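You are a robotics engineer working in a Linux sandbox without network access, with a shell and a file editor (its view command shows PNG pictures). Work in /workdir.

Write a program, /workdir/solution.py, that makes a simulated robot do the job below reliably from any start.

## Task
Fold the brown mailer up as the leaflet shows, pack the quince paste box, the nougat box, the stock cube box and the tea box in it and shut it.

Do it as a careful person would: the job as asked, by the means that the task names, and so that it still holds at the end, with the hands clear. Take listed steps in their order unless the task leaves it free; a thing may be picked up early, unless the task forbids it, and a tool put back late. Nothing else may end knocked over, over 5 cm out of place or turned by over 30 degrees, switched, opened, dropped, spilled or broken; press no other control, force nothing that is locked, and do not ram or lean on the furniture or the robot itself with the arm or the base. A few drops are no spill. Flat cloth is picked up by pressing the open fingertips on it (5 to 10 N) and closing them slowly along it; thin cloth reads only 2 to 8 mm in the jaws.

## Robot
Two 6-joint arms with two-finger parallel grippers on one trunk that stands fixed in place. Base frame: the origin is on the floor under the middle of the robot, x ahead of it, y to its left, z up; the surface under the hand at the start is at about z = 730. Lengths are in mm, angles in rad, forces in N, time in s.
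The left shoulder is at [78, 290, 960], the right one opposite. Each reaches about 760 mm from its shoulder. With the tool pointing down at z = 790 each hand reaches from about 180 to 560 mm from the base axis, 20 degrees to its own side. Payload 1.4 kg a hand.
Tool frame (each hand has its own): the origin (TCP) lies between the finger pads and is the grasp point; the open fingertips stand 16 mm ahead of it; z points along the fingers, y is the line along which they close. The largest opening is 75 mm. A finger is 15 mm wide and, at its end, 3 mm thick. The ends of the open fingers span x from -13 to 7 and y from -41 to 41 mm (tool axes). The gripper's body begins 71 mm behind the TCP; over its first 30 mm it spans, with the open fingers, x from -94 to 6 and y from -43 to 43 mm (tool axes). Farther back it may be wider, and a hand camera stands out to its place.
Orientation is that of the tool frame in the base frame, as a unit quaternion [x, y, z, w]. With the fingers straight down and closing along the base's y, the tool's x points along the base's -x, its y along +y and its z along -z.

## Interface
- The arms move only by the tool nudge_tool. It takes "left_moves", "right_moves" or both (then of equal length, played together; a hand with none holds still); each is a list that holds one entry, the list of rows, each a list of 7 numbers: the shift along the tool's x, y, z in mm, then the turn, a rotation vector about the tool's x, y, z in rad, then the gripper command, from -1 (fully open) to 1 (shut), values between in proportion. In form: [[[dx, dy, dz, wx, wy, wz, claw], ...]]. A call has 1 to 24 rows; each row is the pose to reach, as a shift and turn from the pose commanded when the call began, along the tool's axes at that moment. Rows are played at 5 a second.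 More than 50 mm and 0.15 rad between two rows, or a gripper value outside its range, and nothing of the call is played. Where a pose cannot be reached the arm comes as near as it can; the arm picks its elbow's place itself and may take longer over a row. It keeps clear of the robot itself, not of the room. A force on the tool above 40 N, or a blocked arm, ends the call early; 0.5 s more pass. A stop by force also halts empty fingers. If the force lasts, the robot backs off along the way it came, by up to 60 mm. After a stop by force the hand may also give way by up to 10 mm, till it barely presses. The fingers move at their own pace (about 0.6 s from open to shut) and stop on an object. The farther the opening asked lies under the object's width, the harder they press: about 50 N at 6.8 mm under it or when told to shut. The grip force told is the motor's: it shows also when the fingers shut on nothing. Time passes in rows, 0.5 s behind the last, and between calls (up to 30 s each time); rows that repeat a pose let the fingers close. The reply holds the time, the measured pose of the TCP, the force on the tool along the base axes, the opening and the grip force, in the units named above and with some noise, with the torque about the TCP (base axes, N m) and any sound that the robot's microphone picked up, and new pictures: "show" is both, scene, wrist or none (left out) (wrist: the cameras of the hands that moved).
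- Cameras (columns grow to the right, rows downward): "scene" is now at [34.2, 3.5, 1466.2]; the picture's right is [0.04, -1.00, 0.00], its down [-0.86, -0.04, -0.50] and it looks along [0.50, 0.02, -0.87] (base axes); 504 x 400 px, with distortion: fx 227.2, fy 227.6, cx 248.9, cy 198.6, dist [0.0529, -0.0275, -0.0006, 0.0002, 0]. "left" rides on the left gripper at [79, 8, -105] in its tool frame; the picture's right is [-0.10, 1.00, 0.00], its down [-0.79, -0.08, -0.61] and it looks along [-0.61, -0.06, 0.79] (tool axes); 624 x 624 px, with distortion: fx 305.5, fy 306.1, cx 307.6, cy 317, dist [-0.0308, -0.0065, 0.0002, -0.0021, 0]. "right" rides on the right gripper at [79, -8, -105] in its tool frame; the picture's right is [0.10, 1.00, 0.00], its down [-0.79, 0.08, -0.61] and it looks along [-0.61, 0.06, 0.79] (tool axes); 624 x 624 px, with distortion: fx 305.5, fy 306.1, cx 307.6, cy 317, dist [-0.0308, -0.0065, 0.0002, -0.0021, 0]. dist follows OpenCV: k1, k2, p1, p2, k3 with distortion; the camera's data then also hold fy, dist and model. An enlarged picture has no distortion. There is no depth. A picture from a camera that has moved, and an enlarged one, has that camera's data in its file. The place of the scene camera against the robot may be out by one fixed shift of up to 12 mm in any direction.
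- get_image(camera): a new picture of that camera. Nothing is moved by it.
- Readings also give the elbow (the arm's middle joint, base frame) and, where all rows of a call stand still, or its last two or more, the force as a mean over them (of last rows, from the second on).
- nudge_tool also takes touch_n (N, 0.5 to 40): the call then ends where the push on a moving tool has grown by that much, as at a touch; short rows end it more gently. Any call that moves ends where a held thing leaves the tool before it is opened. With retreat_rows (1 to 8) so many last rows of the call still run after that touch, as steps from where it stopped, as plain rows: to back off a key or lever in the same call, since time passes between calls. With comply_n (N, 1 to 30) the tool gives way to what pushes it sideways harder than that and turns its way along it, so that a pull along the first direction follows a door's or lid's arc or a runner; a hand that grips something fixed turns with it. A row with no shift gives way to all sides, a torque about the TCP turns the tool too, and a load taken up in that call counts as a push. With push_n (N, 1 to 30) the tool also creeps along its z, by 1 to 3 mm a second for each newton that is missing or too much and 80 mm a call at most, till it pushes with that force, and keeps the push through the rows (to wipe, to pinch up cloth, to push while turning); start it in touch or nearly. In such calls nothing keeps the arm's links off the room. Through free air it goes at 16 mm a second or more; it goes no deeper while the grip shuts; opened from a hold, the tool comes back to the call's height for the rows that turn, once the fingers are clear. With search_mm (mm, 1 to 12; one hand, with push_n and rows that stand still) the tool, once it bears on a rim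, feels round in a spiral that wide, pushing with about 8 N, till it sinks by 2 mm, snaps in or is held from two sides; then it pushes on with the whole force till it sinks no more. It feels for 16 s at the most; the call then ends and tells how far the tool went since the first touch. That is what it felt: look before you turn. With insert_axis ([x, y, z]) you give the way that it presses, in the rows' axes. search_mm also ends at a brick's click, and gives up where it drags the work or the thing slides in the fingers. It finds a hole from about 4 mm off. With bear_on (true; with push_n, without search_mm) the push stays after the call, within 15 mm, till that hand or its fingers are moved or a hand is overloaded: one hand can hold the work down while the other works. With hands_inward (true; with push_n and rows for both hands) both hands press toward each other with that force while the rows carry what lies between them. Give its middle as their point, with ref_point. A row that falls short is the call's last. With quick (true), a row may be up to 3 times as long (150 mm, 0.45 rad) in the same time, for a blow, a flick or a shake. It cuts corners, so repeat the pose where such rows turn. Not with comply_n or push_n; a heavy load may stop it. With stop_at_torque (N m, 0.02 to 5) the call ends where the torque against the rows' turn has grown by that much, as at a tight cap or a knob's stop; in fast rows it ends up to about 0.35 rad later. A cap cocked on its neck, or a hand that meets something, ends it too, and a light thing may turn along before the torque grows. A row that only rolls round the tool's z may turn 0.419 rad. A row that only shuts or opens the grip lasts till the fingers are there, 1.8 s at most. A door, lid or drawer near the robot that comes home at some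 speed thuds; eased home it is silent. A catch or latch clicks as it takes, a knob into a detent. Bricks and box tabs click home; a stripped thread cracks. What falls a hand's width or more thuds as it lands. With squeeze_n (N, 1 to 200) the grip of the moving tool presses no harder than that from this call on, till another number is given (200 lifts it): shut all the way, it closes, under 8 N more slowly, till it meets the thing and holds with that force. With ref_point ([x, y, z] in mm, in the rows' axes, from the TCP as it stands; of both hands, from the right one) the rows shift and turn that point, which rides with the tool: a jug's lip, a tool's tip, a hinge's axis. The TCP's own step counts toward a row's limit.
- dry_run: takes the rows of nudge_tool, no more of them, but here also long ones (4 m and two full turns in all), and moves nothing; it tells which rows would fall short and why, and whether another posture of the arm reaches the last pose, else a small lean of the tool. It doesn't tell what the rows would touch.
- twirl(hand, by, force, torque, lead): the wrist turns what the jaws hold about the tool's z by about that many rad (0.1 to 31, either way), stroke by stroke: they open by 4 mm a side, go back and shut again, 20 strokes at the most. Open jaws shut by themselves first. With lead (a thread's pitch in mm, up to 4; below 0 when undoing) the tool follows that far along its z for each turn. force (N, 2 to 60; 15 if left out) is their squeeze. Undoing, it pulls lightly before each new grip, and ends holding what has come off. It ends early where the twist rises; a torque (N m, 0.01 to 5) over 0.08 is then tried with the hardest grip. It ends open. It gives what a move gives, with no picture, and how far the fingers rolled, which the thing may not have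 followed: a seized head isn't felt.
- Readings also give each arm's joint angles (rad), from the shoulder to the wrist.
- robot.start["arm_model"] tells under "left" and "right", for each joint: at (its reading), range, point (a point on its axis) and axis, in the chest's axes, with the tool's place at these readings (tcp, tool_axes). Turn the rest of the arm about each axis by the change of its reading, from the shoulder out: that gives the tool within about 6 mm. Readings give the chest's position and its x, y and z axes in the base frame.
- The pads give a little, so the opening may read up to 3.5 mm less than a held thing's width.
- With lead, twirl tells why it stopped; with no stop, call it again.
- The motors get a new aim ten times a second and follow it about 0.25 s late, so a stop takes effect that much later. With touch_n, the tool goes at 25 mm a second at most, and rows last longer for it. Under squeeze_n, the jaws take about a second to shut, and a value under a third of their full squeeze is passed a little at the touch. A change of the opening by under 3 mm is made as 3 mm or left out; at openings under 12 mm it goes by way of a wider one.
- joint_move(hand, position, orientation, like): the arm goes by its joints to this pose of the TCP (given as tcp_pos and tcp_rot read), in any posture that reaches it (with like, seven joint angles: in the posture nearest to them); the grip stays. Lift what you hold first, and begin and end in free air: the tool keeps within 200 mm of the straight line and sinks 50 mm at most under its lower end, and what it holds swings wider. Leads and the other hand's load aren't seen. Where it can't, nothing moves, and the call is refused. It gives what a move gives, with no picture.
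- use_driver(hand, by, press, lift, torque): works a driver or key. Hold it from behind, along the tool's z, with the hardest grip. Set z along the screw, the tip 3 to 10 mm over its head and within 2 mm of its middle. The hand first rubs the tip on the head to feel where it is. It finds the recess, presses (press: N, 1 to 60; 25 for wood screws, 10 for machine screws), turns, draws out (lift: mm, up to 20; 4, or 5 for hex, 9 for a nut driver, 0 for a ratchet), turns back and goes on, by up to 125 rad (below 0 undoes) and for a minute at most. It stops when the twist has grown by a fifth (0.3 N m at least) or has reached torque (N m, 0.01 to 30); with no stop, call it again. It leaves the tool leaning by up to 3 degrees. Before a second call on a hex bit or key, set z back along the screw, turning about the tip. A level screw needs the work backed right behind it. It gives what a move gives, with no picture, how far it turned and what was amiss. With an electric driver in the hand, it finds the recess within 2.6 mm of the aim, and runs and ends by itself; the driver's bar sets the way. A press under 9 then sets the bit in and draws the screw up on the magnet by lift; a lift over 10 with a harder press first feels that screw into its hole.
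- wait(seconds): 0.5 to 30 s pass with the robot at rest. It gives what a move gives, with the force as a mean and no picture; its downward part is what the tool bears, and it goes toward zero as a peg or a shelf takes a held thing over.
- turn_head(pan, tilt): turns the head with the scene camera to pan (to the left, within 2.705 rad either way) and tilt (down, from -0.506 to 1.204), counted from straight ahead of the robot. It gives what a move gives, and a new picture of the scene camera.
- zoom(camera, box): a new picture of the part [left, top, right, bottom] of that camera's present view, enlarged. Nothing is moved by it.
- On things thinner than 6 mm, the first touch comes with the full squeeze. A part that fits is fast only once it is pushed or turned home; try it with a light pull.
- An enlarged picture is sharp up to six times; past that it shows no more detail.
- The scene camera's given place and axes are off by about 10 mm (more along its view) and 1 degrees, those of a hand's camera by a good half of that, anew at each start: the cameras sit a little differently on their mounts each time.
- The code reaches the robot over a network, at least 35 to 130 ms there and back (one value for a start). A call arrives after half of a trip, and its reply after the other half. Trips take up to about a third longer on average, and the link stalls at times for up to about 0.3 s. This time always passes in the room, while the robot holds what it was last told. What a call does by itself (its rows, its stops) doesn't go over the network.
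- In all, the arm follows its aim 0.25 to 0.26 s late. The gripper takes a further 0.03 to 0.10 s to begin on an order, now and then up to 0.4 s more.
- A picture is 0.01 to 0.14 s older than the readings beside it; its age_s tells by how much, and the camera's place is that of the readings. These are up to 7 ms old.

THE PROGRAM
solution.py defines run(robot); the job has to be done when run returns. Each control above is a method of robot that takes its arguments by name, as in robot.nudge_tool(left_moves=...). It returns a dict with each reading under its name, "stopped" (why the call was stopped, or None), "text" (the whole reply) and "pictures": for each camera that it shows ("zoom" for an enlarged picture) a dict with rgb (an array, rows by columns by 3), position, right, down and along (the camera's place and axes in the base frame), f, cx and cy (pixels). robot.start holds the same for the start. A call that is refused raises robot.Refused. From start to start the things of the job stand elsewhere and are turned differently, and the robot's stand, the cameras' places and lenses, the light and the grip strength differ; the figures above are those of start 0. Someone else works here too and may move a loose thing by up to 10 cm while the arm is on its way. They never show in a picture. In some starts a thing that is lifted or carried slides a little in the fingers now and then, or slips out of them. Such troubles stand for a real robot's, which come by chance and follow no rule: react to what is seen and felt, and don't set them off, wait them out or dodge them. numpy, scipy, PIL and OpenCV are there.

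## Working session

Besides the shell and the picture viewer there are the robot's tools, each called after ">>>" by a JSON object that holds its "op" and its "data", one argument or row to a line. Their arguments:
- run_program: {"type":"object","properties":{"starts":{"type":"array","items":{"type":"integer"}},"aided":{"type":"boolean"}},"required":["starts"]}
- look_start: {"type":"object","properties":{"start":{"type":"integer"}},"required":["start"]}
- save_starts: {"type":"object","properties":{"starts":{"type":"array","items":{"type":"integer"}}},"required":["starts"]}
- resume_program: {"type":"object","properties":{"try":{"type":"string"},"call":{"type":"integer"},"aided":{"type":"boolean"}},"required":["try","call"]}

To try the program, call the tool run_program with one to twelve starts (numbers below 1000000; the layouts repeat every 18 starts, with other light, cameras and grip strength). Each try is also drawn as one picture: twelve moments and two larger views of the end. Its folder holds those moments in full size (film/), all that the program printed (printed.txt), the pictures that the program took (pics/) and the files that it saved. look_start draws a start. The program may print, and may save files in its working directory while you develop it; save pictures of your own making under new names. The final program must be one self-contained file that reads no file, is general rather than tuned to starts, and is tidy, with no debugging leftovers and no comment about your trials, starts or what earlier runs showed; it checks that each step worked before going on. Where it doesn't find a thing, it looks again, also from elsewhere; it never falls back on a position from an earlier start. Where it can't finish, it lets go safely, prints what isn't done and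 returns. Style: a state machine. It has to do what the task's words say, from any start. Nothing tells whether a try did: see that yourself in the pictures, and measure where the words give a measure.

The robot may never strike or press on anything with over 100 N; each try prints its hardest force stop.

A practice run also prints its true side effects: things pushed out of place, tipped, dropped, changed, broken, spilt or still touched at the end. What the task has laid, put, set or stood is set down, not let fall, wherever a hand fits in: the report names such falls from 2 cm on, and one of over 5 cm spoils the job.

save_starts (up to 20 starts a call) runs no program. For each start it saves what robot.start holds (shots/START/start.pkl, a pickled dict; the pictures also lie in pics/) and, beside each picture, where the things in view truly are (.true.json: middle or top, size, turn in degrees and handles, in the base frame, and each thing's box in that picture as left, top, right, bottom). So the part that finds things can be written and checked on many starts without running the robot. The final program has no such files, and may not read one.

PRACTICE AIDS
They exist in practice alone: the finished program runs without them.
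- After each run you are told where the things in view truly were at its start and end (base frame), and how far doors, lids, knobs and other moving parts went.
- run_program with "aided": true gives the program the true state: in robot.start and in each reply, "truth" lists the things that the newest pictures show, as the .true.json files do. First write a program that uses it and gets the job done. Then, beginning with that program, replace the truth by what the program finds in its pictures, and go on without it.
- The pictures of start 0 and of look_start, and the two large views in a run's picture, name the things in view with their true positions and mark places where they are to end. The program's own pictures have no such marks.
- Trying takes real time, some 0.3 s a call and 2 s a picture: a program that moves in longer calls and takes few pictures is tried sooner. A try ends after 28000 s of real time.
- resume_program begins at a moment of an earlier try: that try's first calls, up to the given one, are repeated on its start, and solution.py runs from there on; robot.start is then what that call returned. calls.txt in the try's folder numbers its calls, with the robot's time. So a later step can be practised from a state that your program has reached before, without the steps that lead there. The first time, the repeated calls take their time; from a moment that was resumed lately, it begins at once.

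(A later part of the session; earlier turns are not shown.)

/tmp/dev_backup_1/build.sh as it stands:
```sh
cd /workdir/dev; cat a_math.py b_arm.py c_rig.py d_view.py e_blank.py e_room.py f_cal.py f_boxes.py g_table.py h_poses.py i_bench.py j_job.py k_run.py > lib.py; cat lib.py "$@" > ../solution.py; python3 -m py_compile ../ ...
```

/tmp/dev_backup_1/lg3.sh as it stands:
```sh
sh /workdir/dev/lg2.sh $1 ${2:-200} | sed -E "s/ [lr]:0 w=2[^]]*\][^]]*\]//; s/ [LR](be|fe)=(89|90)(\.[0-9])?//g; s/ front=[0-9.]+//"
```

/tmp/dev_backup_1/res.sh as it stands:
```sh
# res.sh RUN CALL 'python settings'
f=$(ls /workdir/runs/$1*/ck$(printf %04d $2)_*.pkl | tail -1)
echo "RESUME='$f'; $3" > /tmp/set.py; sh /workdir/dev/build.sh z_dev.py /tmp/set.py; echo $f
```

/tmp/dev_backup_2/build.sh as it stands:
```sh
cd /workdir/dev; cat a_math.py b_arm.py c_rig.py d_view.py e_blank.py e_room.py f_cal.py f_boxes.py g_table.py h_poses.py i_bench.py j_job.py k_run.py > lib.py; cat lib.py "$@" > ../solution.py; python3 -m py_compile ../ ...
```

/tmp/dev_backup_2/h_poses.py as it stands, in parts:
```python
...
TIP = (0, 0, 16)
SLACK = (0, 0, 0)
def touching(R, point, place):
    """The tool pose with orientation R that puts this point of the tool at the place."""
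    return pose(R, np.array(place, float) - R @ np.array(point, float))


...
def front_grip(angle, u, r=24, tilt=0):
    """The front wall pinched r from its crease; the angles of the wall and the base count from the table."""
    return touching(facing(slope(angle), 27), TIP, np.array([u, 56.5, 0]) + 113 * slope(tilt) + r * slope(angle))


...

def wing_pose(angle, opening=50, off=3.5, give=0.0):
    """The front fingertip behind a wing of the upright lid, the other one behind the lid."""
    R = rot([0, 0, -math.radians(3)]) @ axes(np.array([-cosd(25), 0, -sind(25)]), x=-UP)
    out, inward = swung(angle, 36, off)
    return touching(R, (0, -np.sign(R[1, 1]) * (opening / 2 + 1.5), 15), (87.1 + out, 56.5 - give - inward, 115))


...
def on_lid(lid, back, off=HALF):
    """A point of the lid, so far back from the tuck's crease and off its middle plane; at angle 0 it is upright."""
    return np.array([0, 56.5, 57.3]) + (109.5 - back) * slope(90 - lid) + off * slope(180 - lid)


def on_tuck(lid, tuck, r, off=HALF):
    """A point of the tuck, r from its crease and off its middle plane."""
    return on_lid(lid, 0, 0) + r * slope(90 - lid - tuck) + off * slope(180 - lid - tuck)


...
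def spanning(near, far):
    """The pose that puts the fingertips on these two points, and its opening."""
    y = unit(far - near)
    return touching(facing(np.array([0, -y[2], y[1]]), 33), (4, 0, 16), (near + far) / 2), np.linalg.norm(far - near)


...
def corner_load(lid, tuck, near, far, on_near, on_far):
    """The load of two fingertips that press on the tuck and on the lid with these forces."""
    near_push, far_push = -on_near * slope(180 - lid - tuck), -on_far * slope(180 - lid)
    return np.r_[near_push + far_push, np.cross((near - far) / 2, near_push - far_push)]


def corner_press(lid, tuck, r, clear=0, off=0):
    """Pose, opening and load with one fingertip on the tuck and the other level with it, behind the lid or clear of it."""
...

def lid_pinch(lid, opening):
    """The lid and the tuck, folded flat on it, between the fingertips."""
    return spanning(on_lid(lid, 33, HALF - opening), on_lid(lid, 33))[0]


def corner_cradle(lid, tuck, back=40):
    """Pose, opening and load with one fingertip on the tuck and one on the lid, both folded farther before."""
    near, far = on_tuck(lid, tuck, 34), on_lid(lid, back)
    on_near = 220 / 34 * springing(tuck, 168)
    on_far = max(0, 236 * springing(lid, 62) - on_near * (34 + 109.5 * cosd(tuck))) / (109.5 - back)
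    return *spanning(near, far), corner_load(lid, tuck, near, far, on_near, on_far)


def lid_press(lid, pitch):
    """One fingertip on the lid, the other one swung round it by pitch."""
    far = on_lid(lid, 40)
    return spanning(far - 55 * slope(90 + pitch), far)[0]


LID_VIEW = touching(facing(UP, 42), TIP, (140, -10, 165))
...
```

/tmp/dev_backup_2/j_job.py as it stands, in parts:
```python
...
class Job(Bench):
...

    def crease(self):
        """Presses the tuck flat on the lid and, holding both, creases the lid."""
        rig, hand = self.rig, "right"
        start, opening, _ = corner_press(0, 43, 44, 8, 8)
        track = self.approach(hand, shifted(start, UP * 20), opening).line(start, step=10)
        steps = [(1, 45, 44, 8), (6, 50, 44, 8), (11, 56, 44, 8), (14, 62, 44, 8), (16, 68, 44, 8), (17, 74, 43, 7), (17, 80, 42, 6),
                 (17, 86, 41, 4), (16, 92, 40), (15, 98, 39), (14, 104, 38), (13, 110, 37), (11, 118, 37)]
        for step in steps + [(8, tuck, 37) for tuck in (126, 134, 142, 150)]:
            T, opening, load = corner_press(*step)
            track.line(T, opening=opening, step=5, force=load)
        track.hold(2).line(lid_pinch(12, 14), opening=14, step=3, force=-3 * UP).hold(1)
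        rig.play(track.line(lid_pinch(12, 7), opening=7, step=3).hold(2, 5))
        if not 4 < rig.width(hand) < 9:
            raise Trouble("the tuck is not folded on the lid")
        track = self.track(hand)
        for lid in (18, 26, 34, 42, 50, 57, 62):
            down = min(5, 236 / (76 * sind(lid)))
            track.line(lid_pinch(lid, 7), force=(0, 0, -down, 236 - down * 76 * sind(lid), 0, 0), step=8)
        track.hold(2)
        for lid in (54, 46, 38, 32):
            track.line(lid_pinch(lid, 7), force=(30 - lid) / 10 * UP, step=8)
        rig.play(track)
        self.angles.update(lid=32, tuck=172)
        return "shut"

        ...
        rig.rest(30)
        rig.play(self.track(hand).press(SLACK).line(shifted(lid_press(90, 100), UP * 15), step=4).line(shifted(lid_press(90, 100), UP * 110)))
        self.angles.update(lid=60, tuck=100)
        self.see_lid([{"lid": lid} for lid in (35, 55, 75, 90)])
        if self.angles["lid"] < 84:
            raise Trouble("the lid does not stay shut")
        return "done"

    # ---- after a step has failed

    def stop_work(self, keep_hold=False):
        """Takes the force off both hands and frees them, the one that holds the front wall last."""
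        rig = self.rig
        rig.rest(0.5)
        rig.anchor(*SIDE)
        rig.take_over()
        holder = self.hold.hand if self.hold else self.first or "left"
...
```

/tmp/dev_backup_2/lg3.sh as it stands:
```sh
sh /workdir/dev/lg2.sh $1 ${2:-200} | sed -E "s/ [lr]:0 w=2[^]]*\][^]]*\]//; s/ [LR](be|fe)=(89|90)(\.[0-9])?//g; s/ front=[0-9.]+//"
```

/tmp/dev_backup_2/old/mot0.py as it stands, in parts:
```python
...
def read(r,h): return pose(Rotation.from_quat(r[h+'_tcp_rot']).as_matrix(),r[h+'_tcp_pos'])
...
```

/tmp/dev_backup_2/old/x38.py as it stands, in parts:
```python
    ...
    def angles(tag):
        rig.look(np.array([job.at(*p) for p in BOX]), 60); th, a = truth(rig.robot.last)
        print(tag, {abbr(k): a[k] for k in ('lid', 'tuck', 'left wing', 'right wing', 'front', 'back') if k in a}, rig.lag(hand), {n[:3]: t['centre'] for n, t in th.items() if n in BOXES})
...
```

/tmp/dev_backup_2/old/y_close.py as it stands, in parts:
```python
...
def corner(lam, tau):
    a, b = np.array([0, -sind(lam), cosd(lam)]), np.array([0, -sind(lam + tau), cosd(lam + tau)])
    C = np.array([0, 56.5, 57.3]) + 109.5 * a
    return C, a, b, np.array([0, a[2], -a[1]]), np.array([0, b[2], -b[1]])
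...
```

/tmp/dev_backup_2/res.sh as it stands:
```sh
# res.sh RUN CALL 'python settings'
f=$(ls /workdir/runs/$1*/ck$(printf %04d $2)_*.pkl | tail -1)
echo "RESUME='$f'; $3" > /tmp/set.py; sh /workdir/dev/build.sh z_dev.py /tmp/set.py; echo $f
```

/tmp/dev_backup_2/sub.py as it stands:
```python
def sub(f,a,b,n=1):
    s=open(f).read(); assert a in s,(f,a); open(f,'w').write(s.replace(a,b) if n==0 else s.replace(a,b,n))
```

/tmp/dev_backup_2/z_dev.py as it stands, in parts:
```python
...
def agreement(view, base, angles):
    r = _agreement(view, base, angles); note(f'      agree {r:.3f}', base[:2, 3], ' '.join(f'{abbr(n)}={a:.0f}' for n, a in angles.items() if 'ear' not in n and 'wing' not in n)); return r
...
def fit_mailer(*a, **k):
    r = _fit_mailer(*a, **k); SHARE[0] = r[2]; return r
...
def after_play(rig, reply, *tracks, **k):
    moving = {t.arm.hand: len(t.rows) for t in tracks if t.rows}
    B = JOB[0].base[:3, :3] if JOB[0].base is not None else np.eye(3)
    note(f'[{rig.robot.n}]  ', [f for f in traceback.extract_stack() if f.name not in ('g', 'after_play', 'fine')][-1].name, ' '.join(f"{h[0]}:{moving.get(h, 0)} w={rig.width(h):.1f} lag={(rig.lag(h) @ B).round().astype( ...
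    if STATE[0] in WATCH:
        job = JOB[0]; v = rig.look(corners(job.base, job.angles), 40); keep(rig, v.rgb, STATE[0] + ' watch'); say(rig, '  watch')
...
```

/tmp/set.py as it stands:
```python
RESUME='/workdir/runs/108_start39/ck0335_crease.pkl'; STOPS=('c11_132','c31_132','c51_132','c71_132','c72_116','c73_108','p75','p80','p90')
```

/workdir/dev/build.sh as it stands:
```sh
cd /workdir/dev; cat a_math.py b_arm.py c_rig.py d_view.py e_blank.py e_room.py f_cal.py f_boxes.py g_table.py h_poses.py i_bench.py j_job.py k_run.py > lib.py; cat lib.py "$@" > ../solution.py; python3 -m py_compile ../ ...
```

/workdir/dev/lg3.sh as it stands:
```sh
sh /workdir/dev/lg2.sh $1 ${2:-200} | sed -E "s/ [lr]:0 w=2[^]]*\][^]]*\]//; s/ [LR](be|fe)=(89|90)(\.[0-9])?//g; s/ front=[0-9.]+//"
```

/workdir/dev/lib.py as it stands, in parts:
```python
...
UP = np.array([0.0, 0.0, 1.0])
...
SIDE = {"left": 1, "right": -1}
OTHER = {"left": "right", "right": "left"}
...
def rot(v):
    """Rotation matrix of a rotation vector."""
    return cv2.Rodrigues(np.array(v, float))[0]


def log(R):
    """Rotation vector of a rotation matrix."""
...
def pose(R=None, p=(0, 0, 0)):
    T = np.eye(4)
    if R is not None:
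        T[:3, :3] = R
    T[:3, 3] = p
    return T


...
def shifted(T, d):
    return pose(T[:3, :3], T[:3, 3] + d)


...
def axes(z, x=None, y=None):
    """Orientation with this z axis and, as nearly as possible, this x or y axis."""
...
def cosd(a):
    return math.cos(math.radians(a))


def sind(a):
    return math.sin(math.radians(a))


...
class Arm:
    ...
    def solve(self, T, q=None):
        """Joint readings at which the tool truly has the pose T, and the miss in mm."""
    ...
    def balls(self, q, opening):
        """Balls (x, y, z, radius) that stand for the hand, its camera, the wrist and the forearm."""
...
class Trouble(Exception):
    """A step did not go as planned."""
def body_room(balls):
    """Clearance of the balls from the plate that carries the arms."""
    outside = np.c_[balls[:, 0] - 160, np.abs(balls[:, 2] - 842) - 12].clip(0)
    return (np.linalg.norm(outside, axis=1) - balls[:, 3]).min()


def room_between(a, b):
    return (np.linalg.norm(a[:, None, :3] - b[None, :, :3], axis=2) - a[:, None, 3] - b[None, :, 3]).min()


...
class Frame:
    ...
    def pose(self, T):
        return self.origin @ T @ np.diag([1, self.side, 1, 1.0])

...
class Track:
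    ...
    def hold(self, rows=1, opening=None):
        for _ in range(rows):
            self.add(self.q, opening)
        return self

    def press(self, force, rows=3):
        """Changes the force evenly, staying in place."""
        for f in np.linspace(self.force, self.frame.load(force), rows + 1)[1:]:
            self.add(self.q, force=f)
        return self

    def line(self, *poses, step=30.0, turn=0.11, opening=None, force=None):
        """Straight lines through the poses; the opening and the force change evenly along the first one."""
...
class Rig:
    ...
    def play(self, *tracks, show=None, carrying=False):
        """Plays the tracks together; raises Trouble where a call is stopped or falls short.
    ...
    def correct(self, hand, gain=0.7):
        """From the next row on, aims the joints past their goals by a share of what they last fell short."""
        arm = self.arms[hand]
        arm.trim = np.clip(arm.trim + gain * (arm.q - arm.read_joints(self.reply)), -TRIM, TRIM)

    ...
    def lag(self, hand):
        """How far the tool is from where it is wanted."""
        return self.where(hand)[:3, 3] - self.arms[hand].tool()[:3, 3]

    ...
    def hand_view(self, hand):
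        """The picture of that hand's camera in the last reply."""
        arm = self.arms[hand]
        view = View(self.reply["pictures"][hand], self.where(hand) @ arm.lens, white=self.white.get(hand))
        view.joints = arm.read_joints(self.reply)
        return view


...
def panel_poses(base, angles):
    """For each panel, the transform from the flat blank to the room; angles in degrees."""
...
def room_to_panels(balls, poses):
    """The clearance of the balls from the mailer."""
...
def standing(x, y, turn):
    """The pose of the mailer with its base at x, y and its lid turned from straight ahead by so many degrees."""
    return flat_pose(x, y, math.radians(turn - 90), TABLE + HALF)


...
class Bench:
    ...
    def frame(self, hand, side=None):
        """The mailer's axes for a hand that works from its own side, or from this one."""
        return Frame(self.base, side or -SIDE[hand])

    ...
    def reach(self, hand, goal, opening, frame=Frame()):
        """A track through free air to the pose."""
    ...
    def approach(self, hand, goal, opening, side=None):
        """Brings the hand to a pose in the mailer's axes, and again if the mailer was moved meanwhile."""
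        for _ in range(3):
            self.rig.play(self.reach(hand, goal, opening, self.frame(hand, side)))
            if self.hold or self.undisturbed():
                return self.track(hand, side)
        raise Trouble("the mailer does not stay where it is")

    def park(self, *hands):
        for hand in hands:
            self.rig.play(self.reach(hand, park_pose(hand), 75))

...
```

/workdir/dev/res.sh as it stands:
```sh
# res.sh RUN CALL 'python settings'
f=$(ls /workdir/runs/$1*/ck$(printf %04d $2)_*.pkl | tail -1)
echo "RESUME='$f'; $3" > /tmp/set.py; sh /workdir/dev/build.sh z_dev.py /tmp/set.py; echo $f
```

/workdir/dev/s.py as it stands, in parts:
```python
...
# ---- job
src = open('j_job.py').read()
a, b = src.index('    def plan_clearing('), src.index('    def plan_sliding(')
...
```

```bash
cd /workdir/dev; cat > /tmp/e.py <<'EOF'
from sub import sub
import re
s = open('h_poses.py').read()
a, b = s.index('def lid_pinch'), s.index('def lid_press')
s = s[:a] + '''def corner_cradle(lid, tuck, share=1.0):
    """Pose, opening and load with one fingertip on the tuck, with a share of the force that folds it, and one on the lid."""
    back = np.interp(lid, (10, 35), (28, 40))
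    near, far, on_near = on_tuck(lid, tuck, 34), on_lid(lid, back), 210 / 34 * share
    on_far = max(0, min(230, 17 * lid) - on_near * (34 + 109.5 * cosd(tuck))) / (109.5 - back)
    return *spanning(near, far), corner_load(lid, tuck, near, far, on_near, on_far)


''' + s[b:]
open('h_poses.py', 'w').write(s)
s = open('j_job.py').read()
a, b = s.index('    def crease(self)'), s.index('    # ---- after a step has failed')
s = s[:a] + '''    def cornering(self, track, corner, steps):
        """Leads a track through these steps of a way to take the corner between the tuck and the lid."""
        for step in steps:
            T, opening, load = corner(*step)
            track.line(T, opening=opening, step=5, force=load)
        return track

    def crease(self):
        """Folds the tuck farther between the fingertips and, holding it so, brings the lid forward."""
        start, opening, _ = corner_press(0, 43, 44, 8, 8)
        track = self.approach("right", shifted(start, UP * 20), opening).line(start, step=10)
        self.cornering(track, corner_press, [(1, 45, 44, 8), (6, 50, 44, 8), (11, 56, 44, 8), (14, 62, 44, 8), (16, 68, 44, 8), (17, 74, 43, 7),
                                             (17, 80, 42, 6), (17, 86, 41, 4), (16, 92, 40), (15, 98, 39), (14, 104, 38), (13, 110, 37),
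                                             (12, 118, 36), (11, 126, 35)])
        self.rig.play(self.cornering(track, corner_cradle, [(lid, 132) for lid in range(11, 56, 4)]).hold(1))
        return "shut"

    def see_lid(self, shapes):
        """From above, the lid hardly changes the mailer's outline: a hand's camera looks at it from the side."""
        self.rig.play(self.reach("right", LID_VIEW, 75, self.frame("right")).hold(2), show="wrist")
        view = self.rig.hand_view("right")
        self.park("right")
        fits = [fit_mailer(view, self.base, {**self.angles, **shape}, ("lid",)) for shape in shapes]
        self.angles = max(fits, key=lambda fit: agreement(view, *fit[:2]) + 0.2 * fit[2])[1]

    def catch_lid(self):
        raise Trouble("todo")

    def shut(self):
        """Brings the tuck's end in behind the front wall, lets it spring against that and presses the lid down."""
        rig, hand = self.rig, "right"
        self.angles.update(lid=55, tuck=85)
        if rig.lag(hand)[2] < -9:
            raise Trouble("the lid has slipped from the fingers")
        for steps in (((58, 132), (61, 132)), ((64, 132), (67, 132)), ((69, 127, 0.8), (70, 122, 0.6)), ((70, 116, 0.5), (70, 110, 0.4))):
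            rig.correct(hand)
            rig.play(self.cornering(self.track(hand), corner_cradle, steps).hold(1))
        rig.correct(hand)
        track = self.cornering(self.track(hand), corner_cradle, ((70, 104, 0.3), (70, 98, 0)))
        for lid, pitch, down in ((72, 68, 4), (75, 82, 4), (79, 95, 5), (84, 100, 6), (90, 100, 8)):
            track.line(lid_press(lid, pitch), opening=55, step=4, force=-down * UP).hold(2)
        rig.play(track.hold(3))
        rig.play(self.track(hand).press(SLACK).line(shifted(lid_press(90, 100), UP * 15), step=4).line(shifted(lid_press(90, 100), UP * 110)))
        self.angles.update(lid=60, tuck=90)
        self.see_lid([{"lid": lid} for lid in (35, 55, 75, 90)])
        if self.angles["lid"] < 84:
            raise Trouble("the lid does not stay shut")
        return "done"

''' + s[b:]
open('j_job.py', 'w').write(s)
EOF
PYTHONPATH=. python3 /tmp/e.py; sed -i 's/w={rig.width(h):.1f} lag/w={rig.width(h):.1f}\/{reply[h + "_finger_force"]:.0f} lag/' z_dev.py; sed -i "s/{reply\[h + \"_finger_force\"\]:.0f}/{reply[h + '_finger_force']:.0f}/" z_dev.py; cat lg2.sh; sh res.sh 108_start39 335 "WATCH=('crease','shut')"
```

```text
sh /workdir/dev/lg.sh $1 ${2:-200} | sed -E 's/\[4[0-9]+, [-0-9]+, 73[0-9]\] -?[0-9]+ 0 //'
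/workdir/runs/108_start39/ck0335_crease.pkl
```

>>> {"op": "resume_program", "data": {
  "try": "110_start39",
  "call": 335,
  "aided": true
}}

```text
start 39: the program ran to its end; ended at 734 s after 25 calls; force stops 0; side effects: none; picture: runs/111_start39/film.png
truly, at the start (base frame, mm): brown mailer middle [303.0, 139.0, 731.0], turned -120.0 degrees; quince paste box middle [483.0, 420.0, 739.0], turned 169.0 degrees; brown mailer inside top [307.0, 137.0, 733.0], turned -120.0 degrees; nougat box middle [272.0, -265.0, 739.0], turned -69.0 degrees; stock cube box middle [306.0, 436.0, 739.0], turned -131.0 degrees; tea box middle [496.0, -188.0, 739.0], turned 177.0 degrees; brown mailer right back ear middle [317.0, -7.0, 731.0], turned to 0.0 degrees (shut 90.0, open 0.0); brown mailer right wall top middle [225.0, 1.0, 731.0], turned to 0.0 degrees (shut 90.0, open 0.0); brown mailer right outer wall middle [240.0, 28.0, 731.0], turned to -0.0 degrees (shut 90.0, open 0.0); brown mailer right inner wall middle [209.0, -27.0, 731.0], turned to 0.0 degrees (shut 90.0, open 0.0); brown mailer right lid wing middle [397.0, -39.0, 731.0], turned to 0.0 degrees (shut 90.0, open 0.0); brown mailer right front ear middle [171.0, 76.0, 731.0], turned to -0.0 degrees (shut 90.0, open 0.0); brown mailer back wall middle [377.0, 97.0, 731.0], turned to -0.0 degrees (shut 90.0, open 0.0); brown mailer lid middle [450.0, 56.0, 731.0], turned to -0.0 degrees (shut 90.0, open 0.0); brown mailer front wall middle [229.0, 181.0, 731.0], turned to 0.0 degrees (shut 90.0, open 0.0); brown mailer left front ear middle [289.0, 284.0, 731.0], turned to -0.0 degrees (shut 90.0, open 0.0)
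truly, at the end (base frame, mm): brown mailer middle [401.0, 0.0, 731.0], turned -92.0 degrees; quince paste box middle [404.0, 34.0, 742.0], turned 177.0 degrees; brown mailer inside top [405.0, 0.0, 733.0], turned -92.0 degrees; nougat box middle [383.0, 0.0, 761.0], turned -88.0 degrees; stock cube box middle [430.0, -4.0, 761.0], turned 88.0 degrees; brown mailer left wall top middle [405.0, 95.0, 788.0], turned to 91.5 degrees (shut 90.0, open 0.0); brown mailer right wall top middle [397.0, -95.0, 788.0], turned to 92.5 degrees (shut 90.0, open 0.0); brown mailer left front ear middle [373.0, 96.0, 759.0], turned to 89.5 degrees (shut 90.0, open 0.0); brown mailer right front ear middle [365.0, -94.0, 759.0], turned to 89.5 degrees (shut 90.0, open 0.0); brown mailer right outer wall middle [397.0, -98.0, 760.0], turned to 89.5 degrees (shut 90.0, open 0.0); brown mailer left outer wall middle [405.0, 98.0, 760.0], turned to 89.5 degrees (shut 90.0, open 0.0); brown mailer left inner wall middle [405.0, 91.0, 760.0], turned to 87.8 degrees (shut 90.0, open 0.0); brown mailer right inner wall middle [397.0, -91.0, 760.0], turned to 86.8 degrees (shut 90.0, open 0.0); brown mailer left lid wing middle [405.0, 87.0, 765.0], turned to 88.9 degrees (shut 90.0, open 0.0); brown mailer right lid wing middle [397.0, -87.0, 765.0], turned to 88.9 degrees (shut 90.0, open 0.0)
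truly, parts that move: brown mailer right back ear turns from 90 (shut) to 0 (open) degrees: 0 at the start, 0 to 0 on the way, 0 at the end; brown mailer right wall top turns from 90 (shut) to 0 (open) degrees: 0 at the start, 0 to 92.5 on the way, 92.5 at the end; brown mailer right outer wall turns from 90 (shut) to 0 (open) degrees: -0 at the start, -0 to 89.5 on the way, 89.5 at the end; brown mailer right inner wall turns from 90 (shut) to 0 (open) degrees: 0 at the start, 0 to 86.8 on the way, 86.8 at the end; brown mailer right lid wing turns from 90 (shut) to 0 (open) degrees: 0 at the start, 0 to 88.9 on the way, 88.9 at the end; brown mailer right front ear turns from 90 (shut) to 0 (open) degrees: -0 at the start, -0 to 89.5 on the way, 89.5 at the end; brown mailer back wall turns from 90 (shut) to 0 (open) degrees: -0 at the start, -0 to 91.4 on the way, 91.3 at the end; brown mailer lid turns from 90 (shut) to 0 (open) degrees: -0 at the start, -0 to 91.1 on the way, 91.1 at the end
The mailer is folded, packed and shut.
```

```bash
cd /workdir/dev; cat lg.sh; cat > lid.sh <<'EOF'
# lid.sh RUN : short log of the lid steps
sed -n '/^== \(crease\|catch_lid\)/,$p' /workdir/runs/$1*/log.txt | sed -E 's/ [LR](be|fe|outer|inner|top|wing)=[-0-9.]+//g; s/ (front|back)=[-0-9.]+//g' | cut -c1-${2:-150}
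EOF
sh lid.sh 111_start39
```

```text
cat /workdir/runs/$1*/log.txt | grep -v "held thing left the tool; the commanded pose is now the measured one$" | sed -E 's/ l:0 w=2.2 lag=[^F]*F=\[[^]]*\]//; s/ r:0 w=2.2 lag=[^F]*F=\[[^]]*\]//; s/\.0([],  ])/\1/g; s/ [LR]wing=-?[12](\.[0-9])?\b//g' | cut -c1-${2:-200}
== crease call 335 t=0 cpu=1
[336]   approach r:10 w=46.1/0 lag=[ 0 -2  1] F=[ 2 -5 -3]
[337]   watch [408.0, -2.0, 731.0] -91.0 0 tuck=43
[338]   locate [408.9  -0.4] turn -1.8 d=1.9 share=0.91 lid=1 | true [408.0, -2.0, 731.0] -91.0 0 tuck=43
[341]   crease r:53 w=31.4/3 lag=[3 2 0] F=[0 0 4]
[342]   watch [408.0, -2.0, 731.0] -91.0 0 lid=53 tuck=137
== shut call 342 t=712 cpu=1
[343]   shut r:3 w=31.4/3 lag=[2 1 0] F=[-1  1  4]
[344]   watch [408.0, -2.0, 731.0] -91.0 0 lid=59 tuck=137
[345]   shut r:3 w=31.4/2 lag=[ 2  3 -1] F=[ 0 -1  5]
[346]   watch [411.0, -1.0, 731.0] -91.0 0 lid=66 tuck=137
[347]   shut r:3 w=39.4/3 lag=[0 3 2] F=[1 1 4]
[348]   watch [412.0, -1.0, 731.0] -91.0 0 lid=66 tuck=127
[349]   shut r:3 w=43.2/3 lag=[0 3 2] F=[0 1 0]
[350]   watch [410.0, -1.0, 731.0] -92.0 0 lid=67 tuck=120
[352]   shut r:25 w=54.4/0 lag=[-1 -5 -2] F=[ 0  2 10]
[353]   watch [401.0, 0.0, 731.0] -92.0 0 lid=91 tuck=88
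[354]   shut r:11 w=54.7/0 lag=[-3 -9  0] F=[ 1  0 -1]
[355]   watch [401.0, 0.0, 731.0] -92.0 0 lid=91 tuck=88
[356]   see_lid r:7 w=74.6/0 lag=[0 1 0] F=[-1  2  0]
[357]   watch [401.0, 0.0, 731.0] -92.0 0 lid=91 tuck=88
[358]   park r:15 w=74.6/0 lag=[ 0 -1  1] F=[-1 -1 -1]
[359]   watch [401.0, 0.0, 731.0] -92.0 0
      agree 0.699 [400.7   2.7] lid=196 base=0 tuck=90
      agree 0.808 [399.6   2.8] lid=88 base=0 tuck=90
      agree 0.808 [399.5   2.8] lid=89 base=0 tuck=90
      agree 0.782 [398.3   2.7] lid=137 base=0 tuck=90
[360] END [401.0, 0.0, 731.0] -92.0 0
time 733.3
```

```bash
cd /workdir/dev; sh res.sh 108_start44 406 "WATCH=('crease','shut')"
```

```text
/workdir/runs/108_start44/ck0406_crease.pkl
```

>>> {"op": "resume_program", "data": {
  "try": "108_start44",
  "call": 406,
  "aided": true
}}

```text
start 44: the program ran to its end; ended at 839 s after 25 calls; force stops 0; side effects: none; picture: runs/112_start44/film.png
truly, at the start (base frame, mm): brown mailer middle [343.0, 15.0, 731.0], turned 160.0 degrees; quince paste box middle [537.0, 213.0, 739.0], turned 7.0 degrees; brown mailer inside top [341.0, 11.0, 733.0], turned 160.0 degrees; nougat box middle [352.0, -368.0, 739.0], turned 57.0 degrees; stock cube box middle [283.0, 264.0, 739.0], turned 3.0 degrees; tea box middle [529.0, -375.0, 739.0], turned -95.0 degrees; brown mailer right outer wall middle [223.0, 58.0, 731.0], turned to -0.0 degrees (shut 90.0, open 0.0); brown mailer left lid wing middle [386.0, -182.0, 731.0], turned to 0.0 degrees (shut 90.0, open 0.0); brown mailer right front ear middle [259.0, 134.0, 731.0], turned to -0.0 degrees (shut 90.0, open 0.0); brown mailer tuck flap middle [257.0, -218.0, 731.0], turned to -0.0 degrees (shut 90.0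, open 0.0); brown mailer right wall top middle [194.0, 69.0, 731.0], turned to -0.0 degrees (shut 90.0, open 0.0); brown mailer lid middle [285.0, -144.0, 731.0], turned to -0.0 degrees (shut 90.0, open 0.0); brown mailer right inner wall middle [164.0, 80.0, 731.0], turned to -0.0 degrees (shut 90.0, open 0.0); brown mailer front wall middle [372.0, 94.0, 731.0], turned to 0.0 degrees (shut 90.0, open 0.0); brown mailer right back ear middle [201.0, -23.0, 731.0], turned to 0.0 degrees (shut 90.0, open 0.0); brown mailer left back ear middle [426.0, -105.0, 731.0], turned to 0.0 degrees (shut 90.0, open 0.0)
truly, at the end (base frame, mm): brown mailer middle [422.0, -1.0, 731.0], turned -90.0 degrees; quince paste box middle [426.0, 34.0, 742.0], turned 0.0 degrees; brown mailer inside top [426.0, -1.0, 733.0], turned -90.0 degrees; nougat box middle [401.0, -1.0, 761.0], turned 92.0 degrees; stock cube box middle [450.0, -6.0, 761.0], turned -90.0 degrees; tea box middle [424.0, -33.0, 742.0], turned 180.0 degrees; brown mailer right wall top middle [421.0, -96.0, 788.0], turned to 92.2 degrees (shut 90.0, open 0.0); brown mailer right front ear middle [389.0, -96.0, 759.0], turned to 89.5 degrees (shut 90.0, open 0.0); brown mailer left wall top middle [422.0, 94.0, 788.0], turned to 91.6 degrees (shut 90.0, open 0.0); brown mailer right outer wall middle [421.0, -99.0, 760.0], turned to 89.5 degrees (shut 90.0, open 0.0); brown mailer left front ear middle [390.0, 94.0, 759.0], turned to 89.5 degrees (shut 90.0, open 0.0); brown mailer right inner wall middle [421.0, -92.0, 760.0], turned to 87.1 degrees (shut 90.0, open 0.0); brown mailer left outer wall middle [422.0, 98.0, 760.0], turned to 89.5 degrees (shut 90.0, open 0.0); brown mailer right lid wing middle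 [421.0, -88.0, 765.0], turned to 89.7 degrees (shut 90.0, open 0.0); brown mailer left inner wall middle [422.0, 91.0, 760.0], turned to 87.7 degrees (shut 90.0, open 0.0); brown mailer right back ear middle [452.0, -96.0, 758.0], turned to 89.5 degrees (shut 90.0, open 0.0)
truly, parts that move: brown mailer right outer wall turns from 90 (shut) to 0 (open) degrees: -0 at the start, -2.2 to 90.4 on the way, 89.5 at the end; brown mailer left lid wing turns from 90 (shut) to 0 (open) degrees: 0 at the start, -1.3 to 161.7 on the way, 88.9 at the end; brown mailer right front ear turns from 90 (shut) to 0 (open) degrees: -0 at the start, -0 to 90.3 on the way, 89.5 at the end; brown mailer tuck flap turns from 90 (shut) to 0 (open) degrees: -0 at the start, -0.2 to 129.8 on the way, 88.5 at the end; brown mailer right wall top turns from 90 (shut) to 0 (open) degrees: -0 at the start, -0 to 98.2 on the way, 92.2 at the end; brown mailer lid turns from 90 (shut) to 0 (open) degrees: -0 at the start, -3.2 to 91.1 on the way, 91.1 at the end; brown mailer right inner wall turns from 90 (shut) to 0 (open) degrees: -0 at the start, -0 to 110.3 on the way, 87.1 at the end; brown mailer front wall turns from 90 (shut) to 0 (open) degrees: 0 at the start, -3 to 121.1 on the way, 89.1 at the end
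The mailer is folded, packed and shut.
```

```bash
cd /workdir/dev; sh lid.sh 112_start44; sh res.sh 108_start42 330 "WATCH=('crease','shut')"
```

```text
== crease call 406 t=0 cpu=1
[407]   approach r:10 w=46.0/0 lag=[1 0 1] F=[ 1 -1 -1]
[408]   watch [415.0, 0.0, 731.0] -91.0 0 lid=2 tuck=42
[409]   locate [412.3  -0.5] turn -1.6 d=2.5 share=0.91 lid=2 | true [415.0, 0.0, 731.0] -91.0 0 lid=2 tuck=42
[412]   crease r:53 w=31.6/4 lag=[ 3 -3 -2] F=[-1 -2  4]
[413]   watch [415.0, 0.0, 731.0] -91.0 0 lid=57 tuck=130
== shut call 413 t=818 cpu=1
[414]   shut r:3 w=31.5/4 lag=[ 3  1 -3] F=[ 0 -1  2]
[415]   watch [420.0, -1.0, 731.0] -90.0 0 lid=64 tuck=130
[416]   shut r:3 w=31.3/4 lag=[ 3  2 -2] F=[ 0 -2  5]
[417]   watch [421.0, -1.0, 731.0] -90.0 0 lid=69 tuck=129
[418]   shut r:3 w=36.9/3 lag=[1 2 1] F=[2 0 4]
[419]   watch [422.0, -1.0, 731.0] -90.0 0 lid=69 tuck=120
[420]   shut r:3 w=43.6/3 lag=[0 1 1] F=[ 1 -1 -1]
[421]   watch [422.0, -1.0, 731.0] -90.0 0 lid=70 tuck=105
[423]   shut r:25 w=54.8/0 lag=[ 1  1 -4] F=[-1  1  7]
[424]   watch [422.0, -1.0, 731.0] -90.0 0 lid=91 tuck=88
[425]   shut r:11 w=54.9/0 lag=[-4 -3  2] F=[ 0 -1 -2]
[426]   watch [422.0, -1.0, 731.0] -90.0 0 lid=91 tuck=88
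[427]   see_lid r:7 w=74.8/0 lag=[2 0 0] F=[0 2 0]
[428]   watch [422.0, -1.0, 731.0] -90.0 0 lid=91 tuck=88
[429]   park r:15 w=74.8/0 lag=[ 0 -1  0] F=[ 1  1 -1]
[430]   watch [422.0, -1.0, 731.0] -90.0 0
      agree 0.934 [418.4  -0.4] lid=115 base=0 tuck=90
      agree 0.921 [418.   -0.3] lid=128 base=0 tuck=90
      agree 0.934 [417.5  -0.3] lid=87 base=0 tuck=90
      agree 0.931 [418.2  -0.3] lid=118 base=0 tuck=90
[431] END [422.0, -1.0, 731.0] -90.0 0
time 838.4
/workdir/runs/108_start42/ck0330_crease.pkl
```

>>> {"op": "resume_program", "data": {
  "try": "108_start42",
  "call": 330,
  "aided": true
}}

```text
start 42: the program ran to its end; ended at 703 s after 25 calls; force stops 0; side effects: none; picture: runs/113_start42/film.png
truly, at the start (base frame, mm): brown mailer middle [396.0, -54.0, 731.0], turned -60.0 degrees; quince paste box middle [379.0, 304.0, 739.0], turned 24.0 degrees; brown mailer inside top [399.0, -52.0, 733.0], turned -60.0 degrees; nougat box middle [272.0, -411.0, 739.0], turned -127.0 degrees; stock cube box middle [447.0, 176.0, 739.0], turned 44.0 degrees; tea box middle [555.0, -279.0, 739.0], turned -140.0 degrees; brown mailer right front ear middle [383.0, -200.0, 731.0], turned to -0.0 degrees (shut 90.0, open 0.0); brown mailer front wall middle [322.0, -96.0, 731.0], turned to 0.0 degrees (shut 90.0, open 0.0); brown mailer right outer wall middle [459.0, -164.0, 731.0], turned to -0.0 degrees (shut 90.0, open 0.0); brown mailer right wall top middle [475.0, -192.0, 731.0], turned to 0.0 degrees (shut 90.0, open 0.0); brown mailer right inner wall middle [490.0, -219.0, 731.0], turned to 0.0 degrees (shut 90.0, open 0.0); brown mailer right back ear middle [528.0, -117.0, 731.0], turned to 0.0 degrees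 (shut 90.0, open 0.0); brown mailer back wall middle [470.0, -12.0, 731.0], turned to -0.0 degrees (shut 90.0, open 0.0); brown mailer left front ear middle [264.0, 8.0, 731.0], turned to -0.0 degrees (shut 90.0, open 0.0); brown mailer left outer wall middle [333.0, 56.0, 731.0], turned to -0.0 degrees (shut 90.0, open 0.0); brown mailer left wall top middle [317.0, 84.0, 731.0], turned to 0.0 degrees (shut 90.0, open 0.0)
truly, at the end (base frame, mm): brown mailer middle [405.0, -5.0, 731.0], turned -93.0 degrees; quince paste box middle [417.0, 30.0, 742.0], turned -3.0 degrees; stock cube box middle [434.0, -15.0, 761.0], turned -93.0 degrees; brown mailer right wall top middle [401.0, -100.0, 788.0], turned to 91.9 degrees (shut 90.0, open 0.0); brown mailer left wall top middle [410.0, 90.0, 788.0], turned to 92.6 degrees (shut 90.0, open 0.0); brown mailer right front ear middle [369.0, -98.0, 759.0], turned to 89.5 degrees (shut 90.0, open 0.0); brown mailer right outer wall middle [401.0, -103.0, 760.0], turned to 89.5 degrees (shut 90.0, open 0.0); brown mailer left front ear middle [378.0, 92.0, 759.0], turned to 89.5 degrees (shut 90.0, open 0.0); brown mailer left outer wall middle [410.0, 94.0, 760.0], turned to 89.5 degrees (shut 90.0, open 0.0); brown mailer right inner wall middle [401.0, -96.0, 760.0], turned to 87.3 degrees (shut 90.0, open 0.0); brown mailer right lid wing middle [402.0, -92.0, 765.0], turned to 88.9 degrees (shut 90.0, open 0.0); brown mailer left inner wall middle [410.0, 87.0, 760.0], turned to 86.7 degrees (shut 90.0, open 0.0); brown mailer left lid wing middle [410.0, 83.0, 765.0], turned to 88.9 degrees (shut 90.0, open 0.0)
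truly, parts that move: brown mailer right front ear turns from 90 (shut) to 0 (open) degrees: -0 at the start, -0 to 93.7 on the way, 89.5 at the end; brown mailer front wall turns from 90 (shut) to 0 (open) degrees: 0 at the start, -1.5 to 120.7 on the way, 89.1 at the end; brown mailer right outer wall turns from 90 (shut) to 0 (open) degrees: -0 at the start, -2 to 90.6 on the way, 89.5 at the end; brown mailer right wall top turns from 90 (shut) to 0 (open) degrees: 0 at the start, 0 to 94.4 on the way, 91.9 at the end; brown mailer right inner wall turns from 90 (shut) to 0 (open) degrees: 0 at the start, 0 to 102 on the way, 87.3 at the end; brown mailer right back ear turns from 90 (shut) to 0 (open) degrees: 0 at the start, -1.1 to 93 on the way, 89.5 at the end; brown mailer back wall turns from 90 (shut) to 0 (open) degrees: -0 at the start, -0.2 to 138.2 on the way, 91.3 at the end; brown mailer left front ear turns from 90 (shut) to 0 (open) degrees: -0 at the start, -0 to 92 on the way, 89.5 at the end
The mailer is folded, packed and shut.
```

```bash
cd /workdir/dev; sh lid.sh 113_start42
```

```text
== crease call 330 t=0 cpu=1
[331]   approach r:10 w=46.0/0 lag=[ 0 -1  1] F=[ 3 -6 -2]
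[332]   watch [412.0, -3.0, 731.0] -92.0 0 tuck=44
[333]   locate [414.3   0.3] turn -0.9 d=3.3 share=0.88 lid=-0 | true [412.0, -3.0, 731.0] -92.0 0 tuck=44
[336]   crease r:53 w=33.5/3 lag=[0 2 2] F=[-1 -1  5]
[337]   watch [412.0, -3.0, 731.0] -92.0 0 lid=51 tuck=132
== shut call 337 t=682 cpu=2
[338]   shut r:3 w=33.5/4 lag=[0 2 1] F=[ 0 -1  5]
[339]   watch [412.0, -3.0, 731.0] -92.0 0 lid=58 tuck=133
[340]   shut r:3 w=33.5/3 lag=[0 2 1] F=[ 0 -1  5]
[341]   watch [412.0, -3.0, 731.0] -92.0 0 lid=64 tuck=133
[342]   shut r:3 w=37.0/4 lag=[-1  3  2] F=[1 0 3]
[343]   watch [414.0, -3.0, 731.0] -92.0 0 lid=66 tuck=128
[344]   shut r:3 w=43.5/3 lag=[0 4 1] F=[0 0 1]
[345]   watch [413.0, -4.0, 731.0] -92.0 0 lid=67 tuck=117
[347]   shut r:25 w=54.5/0 lag=[ 1 -4 -2] F=[-1  0  9]
[348]   watch [405.0, -5.0, 731.0] -93.0 0 lid=91 tuck=88
[349]   shut r:11 w=54.8/0 lag=[  1 -10  -2] F=[ 1  0 -2]
[350]   watch [405.0, -5.0, 731.0] -93.0 0 lid=91 tuck=88
[351]   see_lid r:7 w=74.8/0 lag=[ 0  0 -2] F=[0 2 1]
[352]   watch [405.0, -5.0, 731.0] -93.0 0 lid=91 tuck=88
[353]   park r:15 w=74.8/0 lag=[-1 -1  2] F=[1 2 1]
[354]   watch [405.0, -5.0, 731.0] -93.0 0
      agree 0.930 [406.9  -0.4] lid=88 base=0 tuck=90
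      agree 0.930 [406.9  -0.4] lid=88 base=0 tuck=90
      agree 0.930 [407.   -0.4] lid=88 base=0 tuck=90
      agree 0.892 [405.4  -0.3] lid=141 base=0 tuck=90
[355] END [405.0, -5.0, 731.0] -93.0 0
time 702.5
```

```bash
cd /workdir/dev; cat > /tmp/e.py <<'EOF'
from sub import sub
sub('h_poses.py', 'def wing_pose(', '''def wing_pinch(angle, r=24):
    """A wing of the upright lid between the fingertips."""
    R = rot([0, 0, -math.radians(angle)]) @ axes(np.array([-cosd(35), 0, -sind(35)]), x=-UP)
    return touching(R, TIP, (87.1 + r * cosd(angle), 56.5 - r * sind(angle), 113 + 0.4 * (r - 24)))


def wing_pose(''')
EOF
PYTHONPATH=. python3 /tmp/e.py; sh build.sh; cat > /tmp/t.py <<'EOF'
from dv import *
for run, n in (('108_start46', 299), ('108_start39', 277), ('108_start44', 346), ('108_start42', 290)):
    job = load(run, n); base = standing(job.work_x - 12, 0, 0); job.base = base
    print(run, job.work_x)
    for hand in SIDE:
        arm, other = job.rig.arms[hand], job.rig.arms[OTHER[hand]]
        qo = other.solve(job.frame(OTHER[hand]).pose(front_grip(89, 45, 41)))[0]
        for a, r in ((0, 70), (0, 24), (30, 24), (45, 24), (60, 24), (75, 24), (35, 65)):
            q, miss = arm.solve(job.frame(hand).pose(wing_pinch(a, r))); b = arm.balls(q, 30)
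            print(hand, a, r, q, round(miss, 1), round(body_room(b)), round(room_between(b, other.balls(qo, 2))), round(room_to_panels(b[12:], panel_poses(base, job.angles))))
    break
print(arm.low, arm.high)
EOF
PYTHONPATH=. python3 /tmp/t.py
```

```text
Traceback (most recent call last):
  File "/tmp/t.py", line 1, in <module>
    from dv import *
  File "/workdir/dev/dv.py", line 2, in <module>
    from lib import *
  File "/workdir/dev/lib.py", line 6, in <module>
    import cv2
ModuleNotFoundError: No module named 'cv2'
```

```bash
cd /workdir/dev; echo $PYTHONPATH; cp /tmp/t.py t.py; python3 t.py
```

```text
108_start46 425
left 0 70 [ 0.06  0.62  1.57  0.86  0.63 -1.43] 0.0 271 165 84
left 0 24 [ 0.17  0.63  1.64  0.63  0.64 -1.24] 0.0 267 124 36
left 30 24 [ 0.26  0.35  2.18 -0.2   0.96 -0.48] 0.0 216 102 41
left 45 24 [ 0.35  0.29  2.32 -0.39  1.22 -0.21] 0.0 181 88 46
left 60 24 [ 0.46  0.26  2.37 -0.47  1.53  0.02] 0.0 153 74 45
left 75 24 [ 0.58  0.27  2.34 -0.43  1.84  0.25] 0.0 134 57 43
left 35 65 [ 0.2   0.18  2.33 -0.19  0.98 -0.45] 0.0 181 124 86
right 0 70 [ 0.05  0.59  1.63  0.8   0.62 -1.47] 0.0 271 165 84
right 0 24 [ 0.17  0.6   1.7   0.56  0.63 -1.28] 0.0 267 124 36
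right 30 24 [ 0.26  0.32  2.23 -0.26  0.95 -0.5 ] 0.0 215 102 41
right 45 24 [ 0.35  0.25  2.36 -0.46  1.22 -0.24] 0.0 181 88 46
right 60 24 [ 0.47  0.23  2.41 -0.52  1.53 -0.01] 0.0 153 74 45
right 75 24 [ 0.6   0.24  2.38 -0.48  1.85  0.22] 0.0 134 57 43
right 35 65 [ 0.2   0.14  2.38 -0.25  0.97 -0.48] 0.0 182 124 86
[-2.58 -1.54  0.03 -1.54  0.03 -2.06] [3.02 2.06 3.05 1.54 3.11 2.06]
```

```bash
cd /workdir/dev; cat e_room.py; sh lg3.sh 108_start46 230 | sed -n '/== wings/,$p' | grep "locate\|FAIL\|==" | sed -E 's/ [LR](be|fe|outer|inner|top)=[-0-9.]+//g' | head -40
```

```text
def card_shown(view, base, angles, name, trial):
    """The share of card in that part of the picture where the panel would show only at the trial angle."""
    now, then = (draw_mailer(view, view.camera, panel_poses(base, a))[::2, ::2] for a in (angles, {**angles, name: trial}))
    only = (then > 0) & (cv2.dilate(now, np.ones((9, 9), "u1")) == 0)
    return view.likeness("card")[only].mean() if only.sum() > 30 else 0.0


def agreement(view, base, angles):
    """How well the mailer in this shape covers the card in the picture, from 0 to 1."""
    mask, card = draw_mailer(view, view.camera, panel_poses(base, angles))[::2, ::2], view.likeness("card")
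    return 2 * (mask * card).sum() / (mask.sum() + card.sum() + 1)


def room_to_panels(balls, poses):
    """The clearance of the balls from the mailer."""
    room = np.inf
    for name, T in poses.items():
        P, a = carry(inv(T), balls[:, :3]), np.array(PANELS[name][3], float)
        edge, to = np.roll(a, -1, 0) - a, P[:, None, :2] - a
        along = np.clip((to * edge).sum(2) / (edge * edge).sum(1), 0, 1)
        beside = np.linalg.norm(to - along[..., None] * edge, axis=2).min(1)
        turn = edge[:, 0] * to[..., 1] - edge[:, 1] * to[..., 0]
        crossing = ((to[..., 1] >= 0) != (to[..., 1] >= edge[:, 1])) & (turn * edge[:, 1] > 0)
        beside[crossing.sum(1) % 2 == 1] = 0
        room = min(room, (np.hypot(beside, P[:, 2]) - balls[:, 3]).min() - HALF)
    return room


def corners(base, angles):
    """The corners of all panels."""
    return np.concatenate([carry(T, [(u, v, 0) for u, v in PANELS[name][3]]) for name, T in panel_poses(base, angles).items()])


def standing(x, y, turn):
    """The pose of the mailer with its base at x, y and its lid turned from straight ahead by so many degrees."""
    return flat_pose(x, y, math.radians(turn - 90), TABLE + HALF)

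== wings call 299 t=605 cpu=28
[301]   locate [421.    4.5] turn -26.2 d=0.2 share=0.95 lid=0 | true back=89
[306]   locate [413.9  -5.7] turn -0.8 d=6.1 share=0.97 lid=1 | true back=89
[314]   locate [409.7  -5.2] turn 0.9 d=4.6 share=0.86 lid=5 | true Lwing=22
[316] FAIL Lwing=22
== recover call 316 t=645 cpu=30
[322]   locate [409.7  -5.2] turn 0.9 d=0 share=0.79 lid=5 | true Lwing=22
== wings call 322 t=650 cpu=30
[324]   locate [409.7  -5.2] turn 1 d=0.1 share=0.77 lid=5 | true back=91 lid=2
[328]   locate [408.3  -5.5] turn 0.7 d=1.4 share=0.77 lid=5 | true back=91 lid=2
[336]   locate [408.1  -6.2] turn 0.8 d=0.8 share=0.91 lid=1 | true Lwing=87
== wings call 337 t=686 cpu=31
[339]   locate [408.   -6.2] turn 0.9 d=0.2 share=0.94 lid=1 | true back=89 Lwing=87
[343]   locate [407.9  -6.2] turn 1 d=0.4 share=0.94 lid=1 | true back=89 Lwing=87
[351]   locate [404.9  -6.4] turn -0 d=3.1 share=0.83 lid=6 | true Lwing=87 Rwing=18
[353] FAIL Lwing=87 Rwing=18
== recover call 353 t=722 cpu=32
[359]   locate [404.9  -6.4] turn -0 d=0 share=0.74 lid=6 | true Lwing=87 Rwing=18
== wings call 359 t=727 cpu=33
[361]   locate [404.8  -6.4] turn 0 d=0.1 share=0.73 lid=6 | true back=91 Lwing=87 lid=3
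[367]   locate [404.7  -6.4] turn 0.1 d=0.3 share=0.71 lid=6 | true back=91 Lwing=87 lid=3
[375]   locate [401.4  -6.6] turn -0.8 d=3.4 share=0.79 lid=7 | true Lwing=87 Rwing=23
[377] FAIL Lwing=87 Rwing=23
== recover call 377 t=763 cpu=34
[383]   locate [401.4  -6.5] turn -0.9 d=0 share=0.73 lid=7 | true Lwing=87 Rwing=23
== wings call 383 t=768 cpu=34
[385]   locate [401.4  -6.6] turn -0.8 d=0.1 share=0.73 lid=7 | true back=91 Lwing=87 lid=4
[390]   locate [406.3  -2.1] turn -1 d=7.2 share=0.73 lid=7 | true back=91 Lwing=87 lid=3
[398]   locate [404.4  -0.8] turn -1.3 d=2.3 share=0.81 lid=8 | true Lwing=87 Rwing=25
[400] FAIL Lwing=87 Rwing=25
== recover call 400 t=806 cpu=35
[408]   locate [404.4  -0.8] turn -1.3 d=0.1 share=0.75 lid=8 | true Lwing=87 Rwing=25
== wings call 408 t=811 cpu=36
[410]   locate [404.5  -0.8] turn -1.2 d=0.1 share=0.73 lid=8 | true back=91 Lwing=87 lid=5
[416]   locate [403.3  -0.6] turn -0.9 d=1.2 share=0.71 lid=8 | true back=91 Lwing=87 lid=5
[424]   locate [400.4  -0.7] turn -1.9 d=3 share=0.75 lid=8 | true Lwing=86 Rwing=26
[426] FAIL Lwing=86 Rwing=26
```

```bash
cd /workdir/dev; cat > t.py <<'EOF'
from dv import *
job = load('108_start46', 322)
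for n, wing, other, true in ((306,'left',0,0), (314,'left',0,22), (328, 'left', 0, 22), (336,'left',0,87), (343,'right',88,0), (351,'right',88,18), (398,'right',88,25)):
    v = view('108_start46', n); name = wing + ' wing'
    ang = {**job.angles, OTHER[wing] + ' wing': other, 'lid': 0}
    fits = [fit_mailer(v, job.base, {**ang, name: a}, ('lid', name)) for a in (0, 30, 60, 88)]
    print(n, true, [(round(f[1][name]), round(f[1]['lid']), round(f[2], 2), round(agreement(v, *f[:2]), 3)) for f in fits])
EOF
python3 t.py
```

```text
306 0 [(0, 1, np.float64(0.97), np.float64(0.699)), (30, 0, np.float64(0.81), np.float64(0.686)), (72, 0, np.float64(0.83), np.float64(0.672)), (90, 0, np.float64(0.88), np.float64(0.665))]
314 22 [(24, 5, np.float64(0.91), np.float64(0.882)), (24, 5, np.float64(0.92), np.float64(0.882)), (24, 5, np.float64(0.91), np.float64(0.882)), (90, 5, np.float64(0.86), np.float64(0.857))]
328 22 [(24, 5, np.float64(0.95), np.float64(0.696)), (24, 5, np.float64(0.96), np.float64(0.696)), (24, 5, np.float64(0.94), np.float64(0.696)), (90, 5, np.float64(0.88), np.float64(0.662))]
336 87 [(0, 1, np.float64(0.81), np.float64(0.864)), (30, 1, np.float64(0.83), np.float64(0.865)), (88, 1, np.float64(0.95), np.float64(0.884)), (88, 1, np.float64(0.95), np.float64(0.885))]
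343 0 [(-1, 1, np.float64(0.95), np.float64(0.708)), (-1, 1, np.float64(0.95), np.float64(0.708)), (77, 1, np.float64(0.78), np.float64(0.679)), (88, 1, np.float64(0.85), np.float64(0.676))]
351 18 [(20, 6, np.float64(0.95), np.float64(0.874)), (20, 6, np.float64(0.94), np.float64(0.874)), (20, 5, np.float64(0.74), np.float64(0.873)), (88, 6, np.float64(0.89), np.float64(0.851))]
398 25 [(12, 8, np.float64(0.8), np.float64(0.867)), (28, 8, np.float64(0.92), np.float64(0.873)), (28, 8, np.float64(0.92), np.float64(0.873)), (86, 8, np.float64(0.86), np.float64(0.851))]
```

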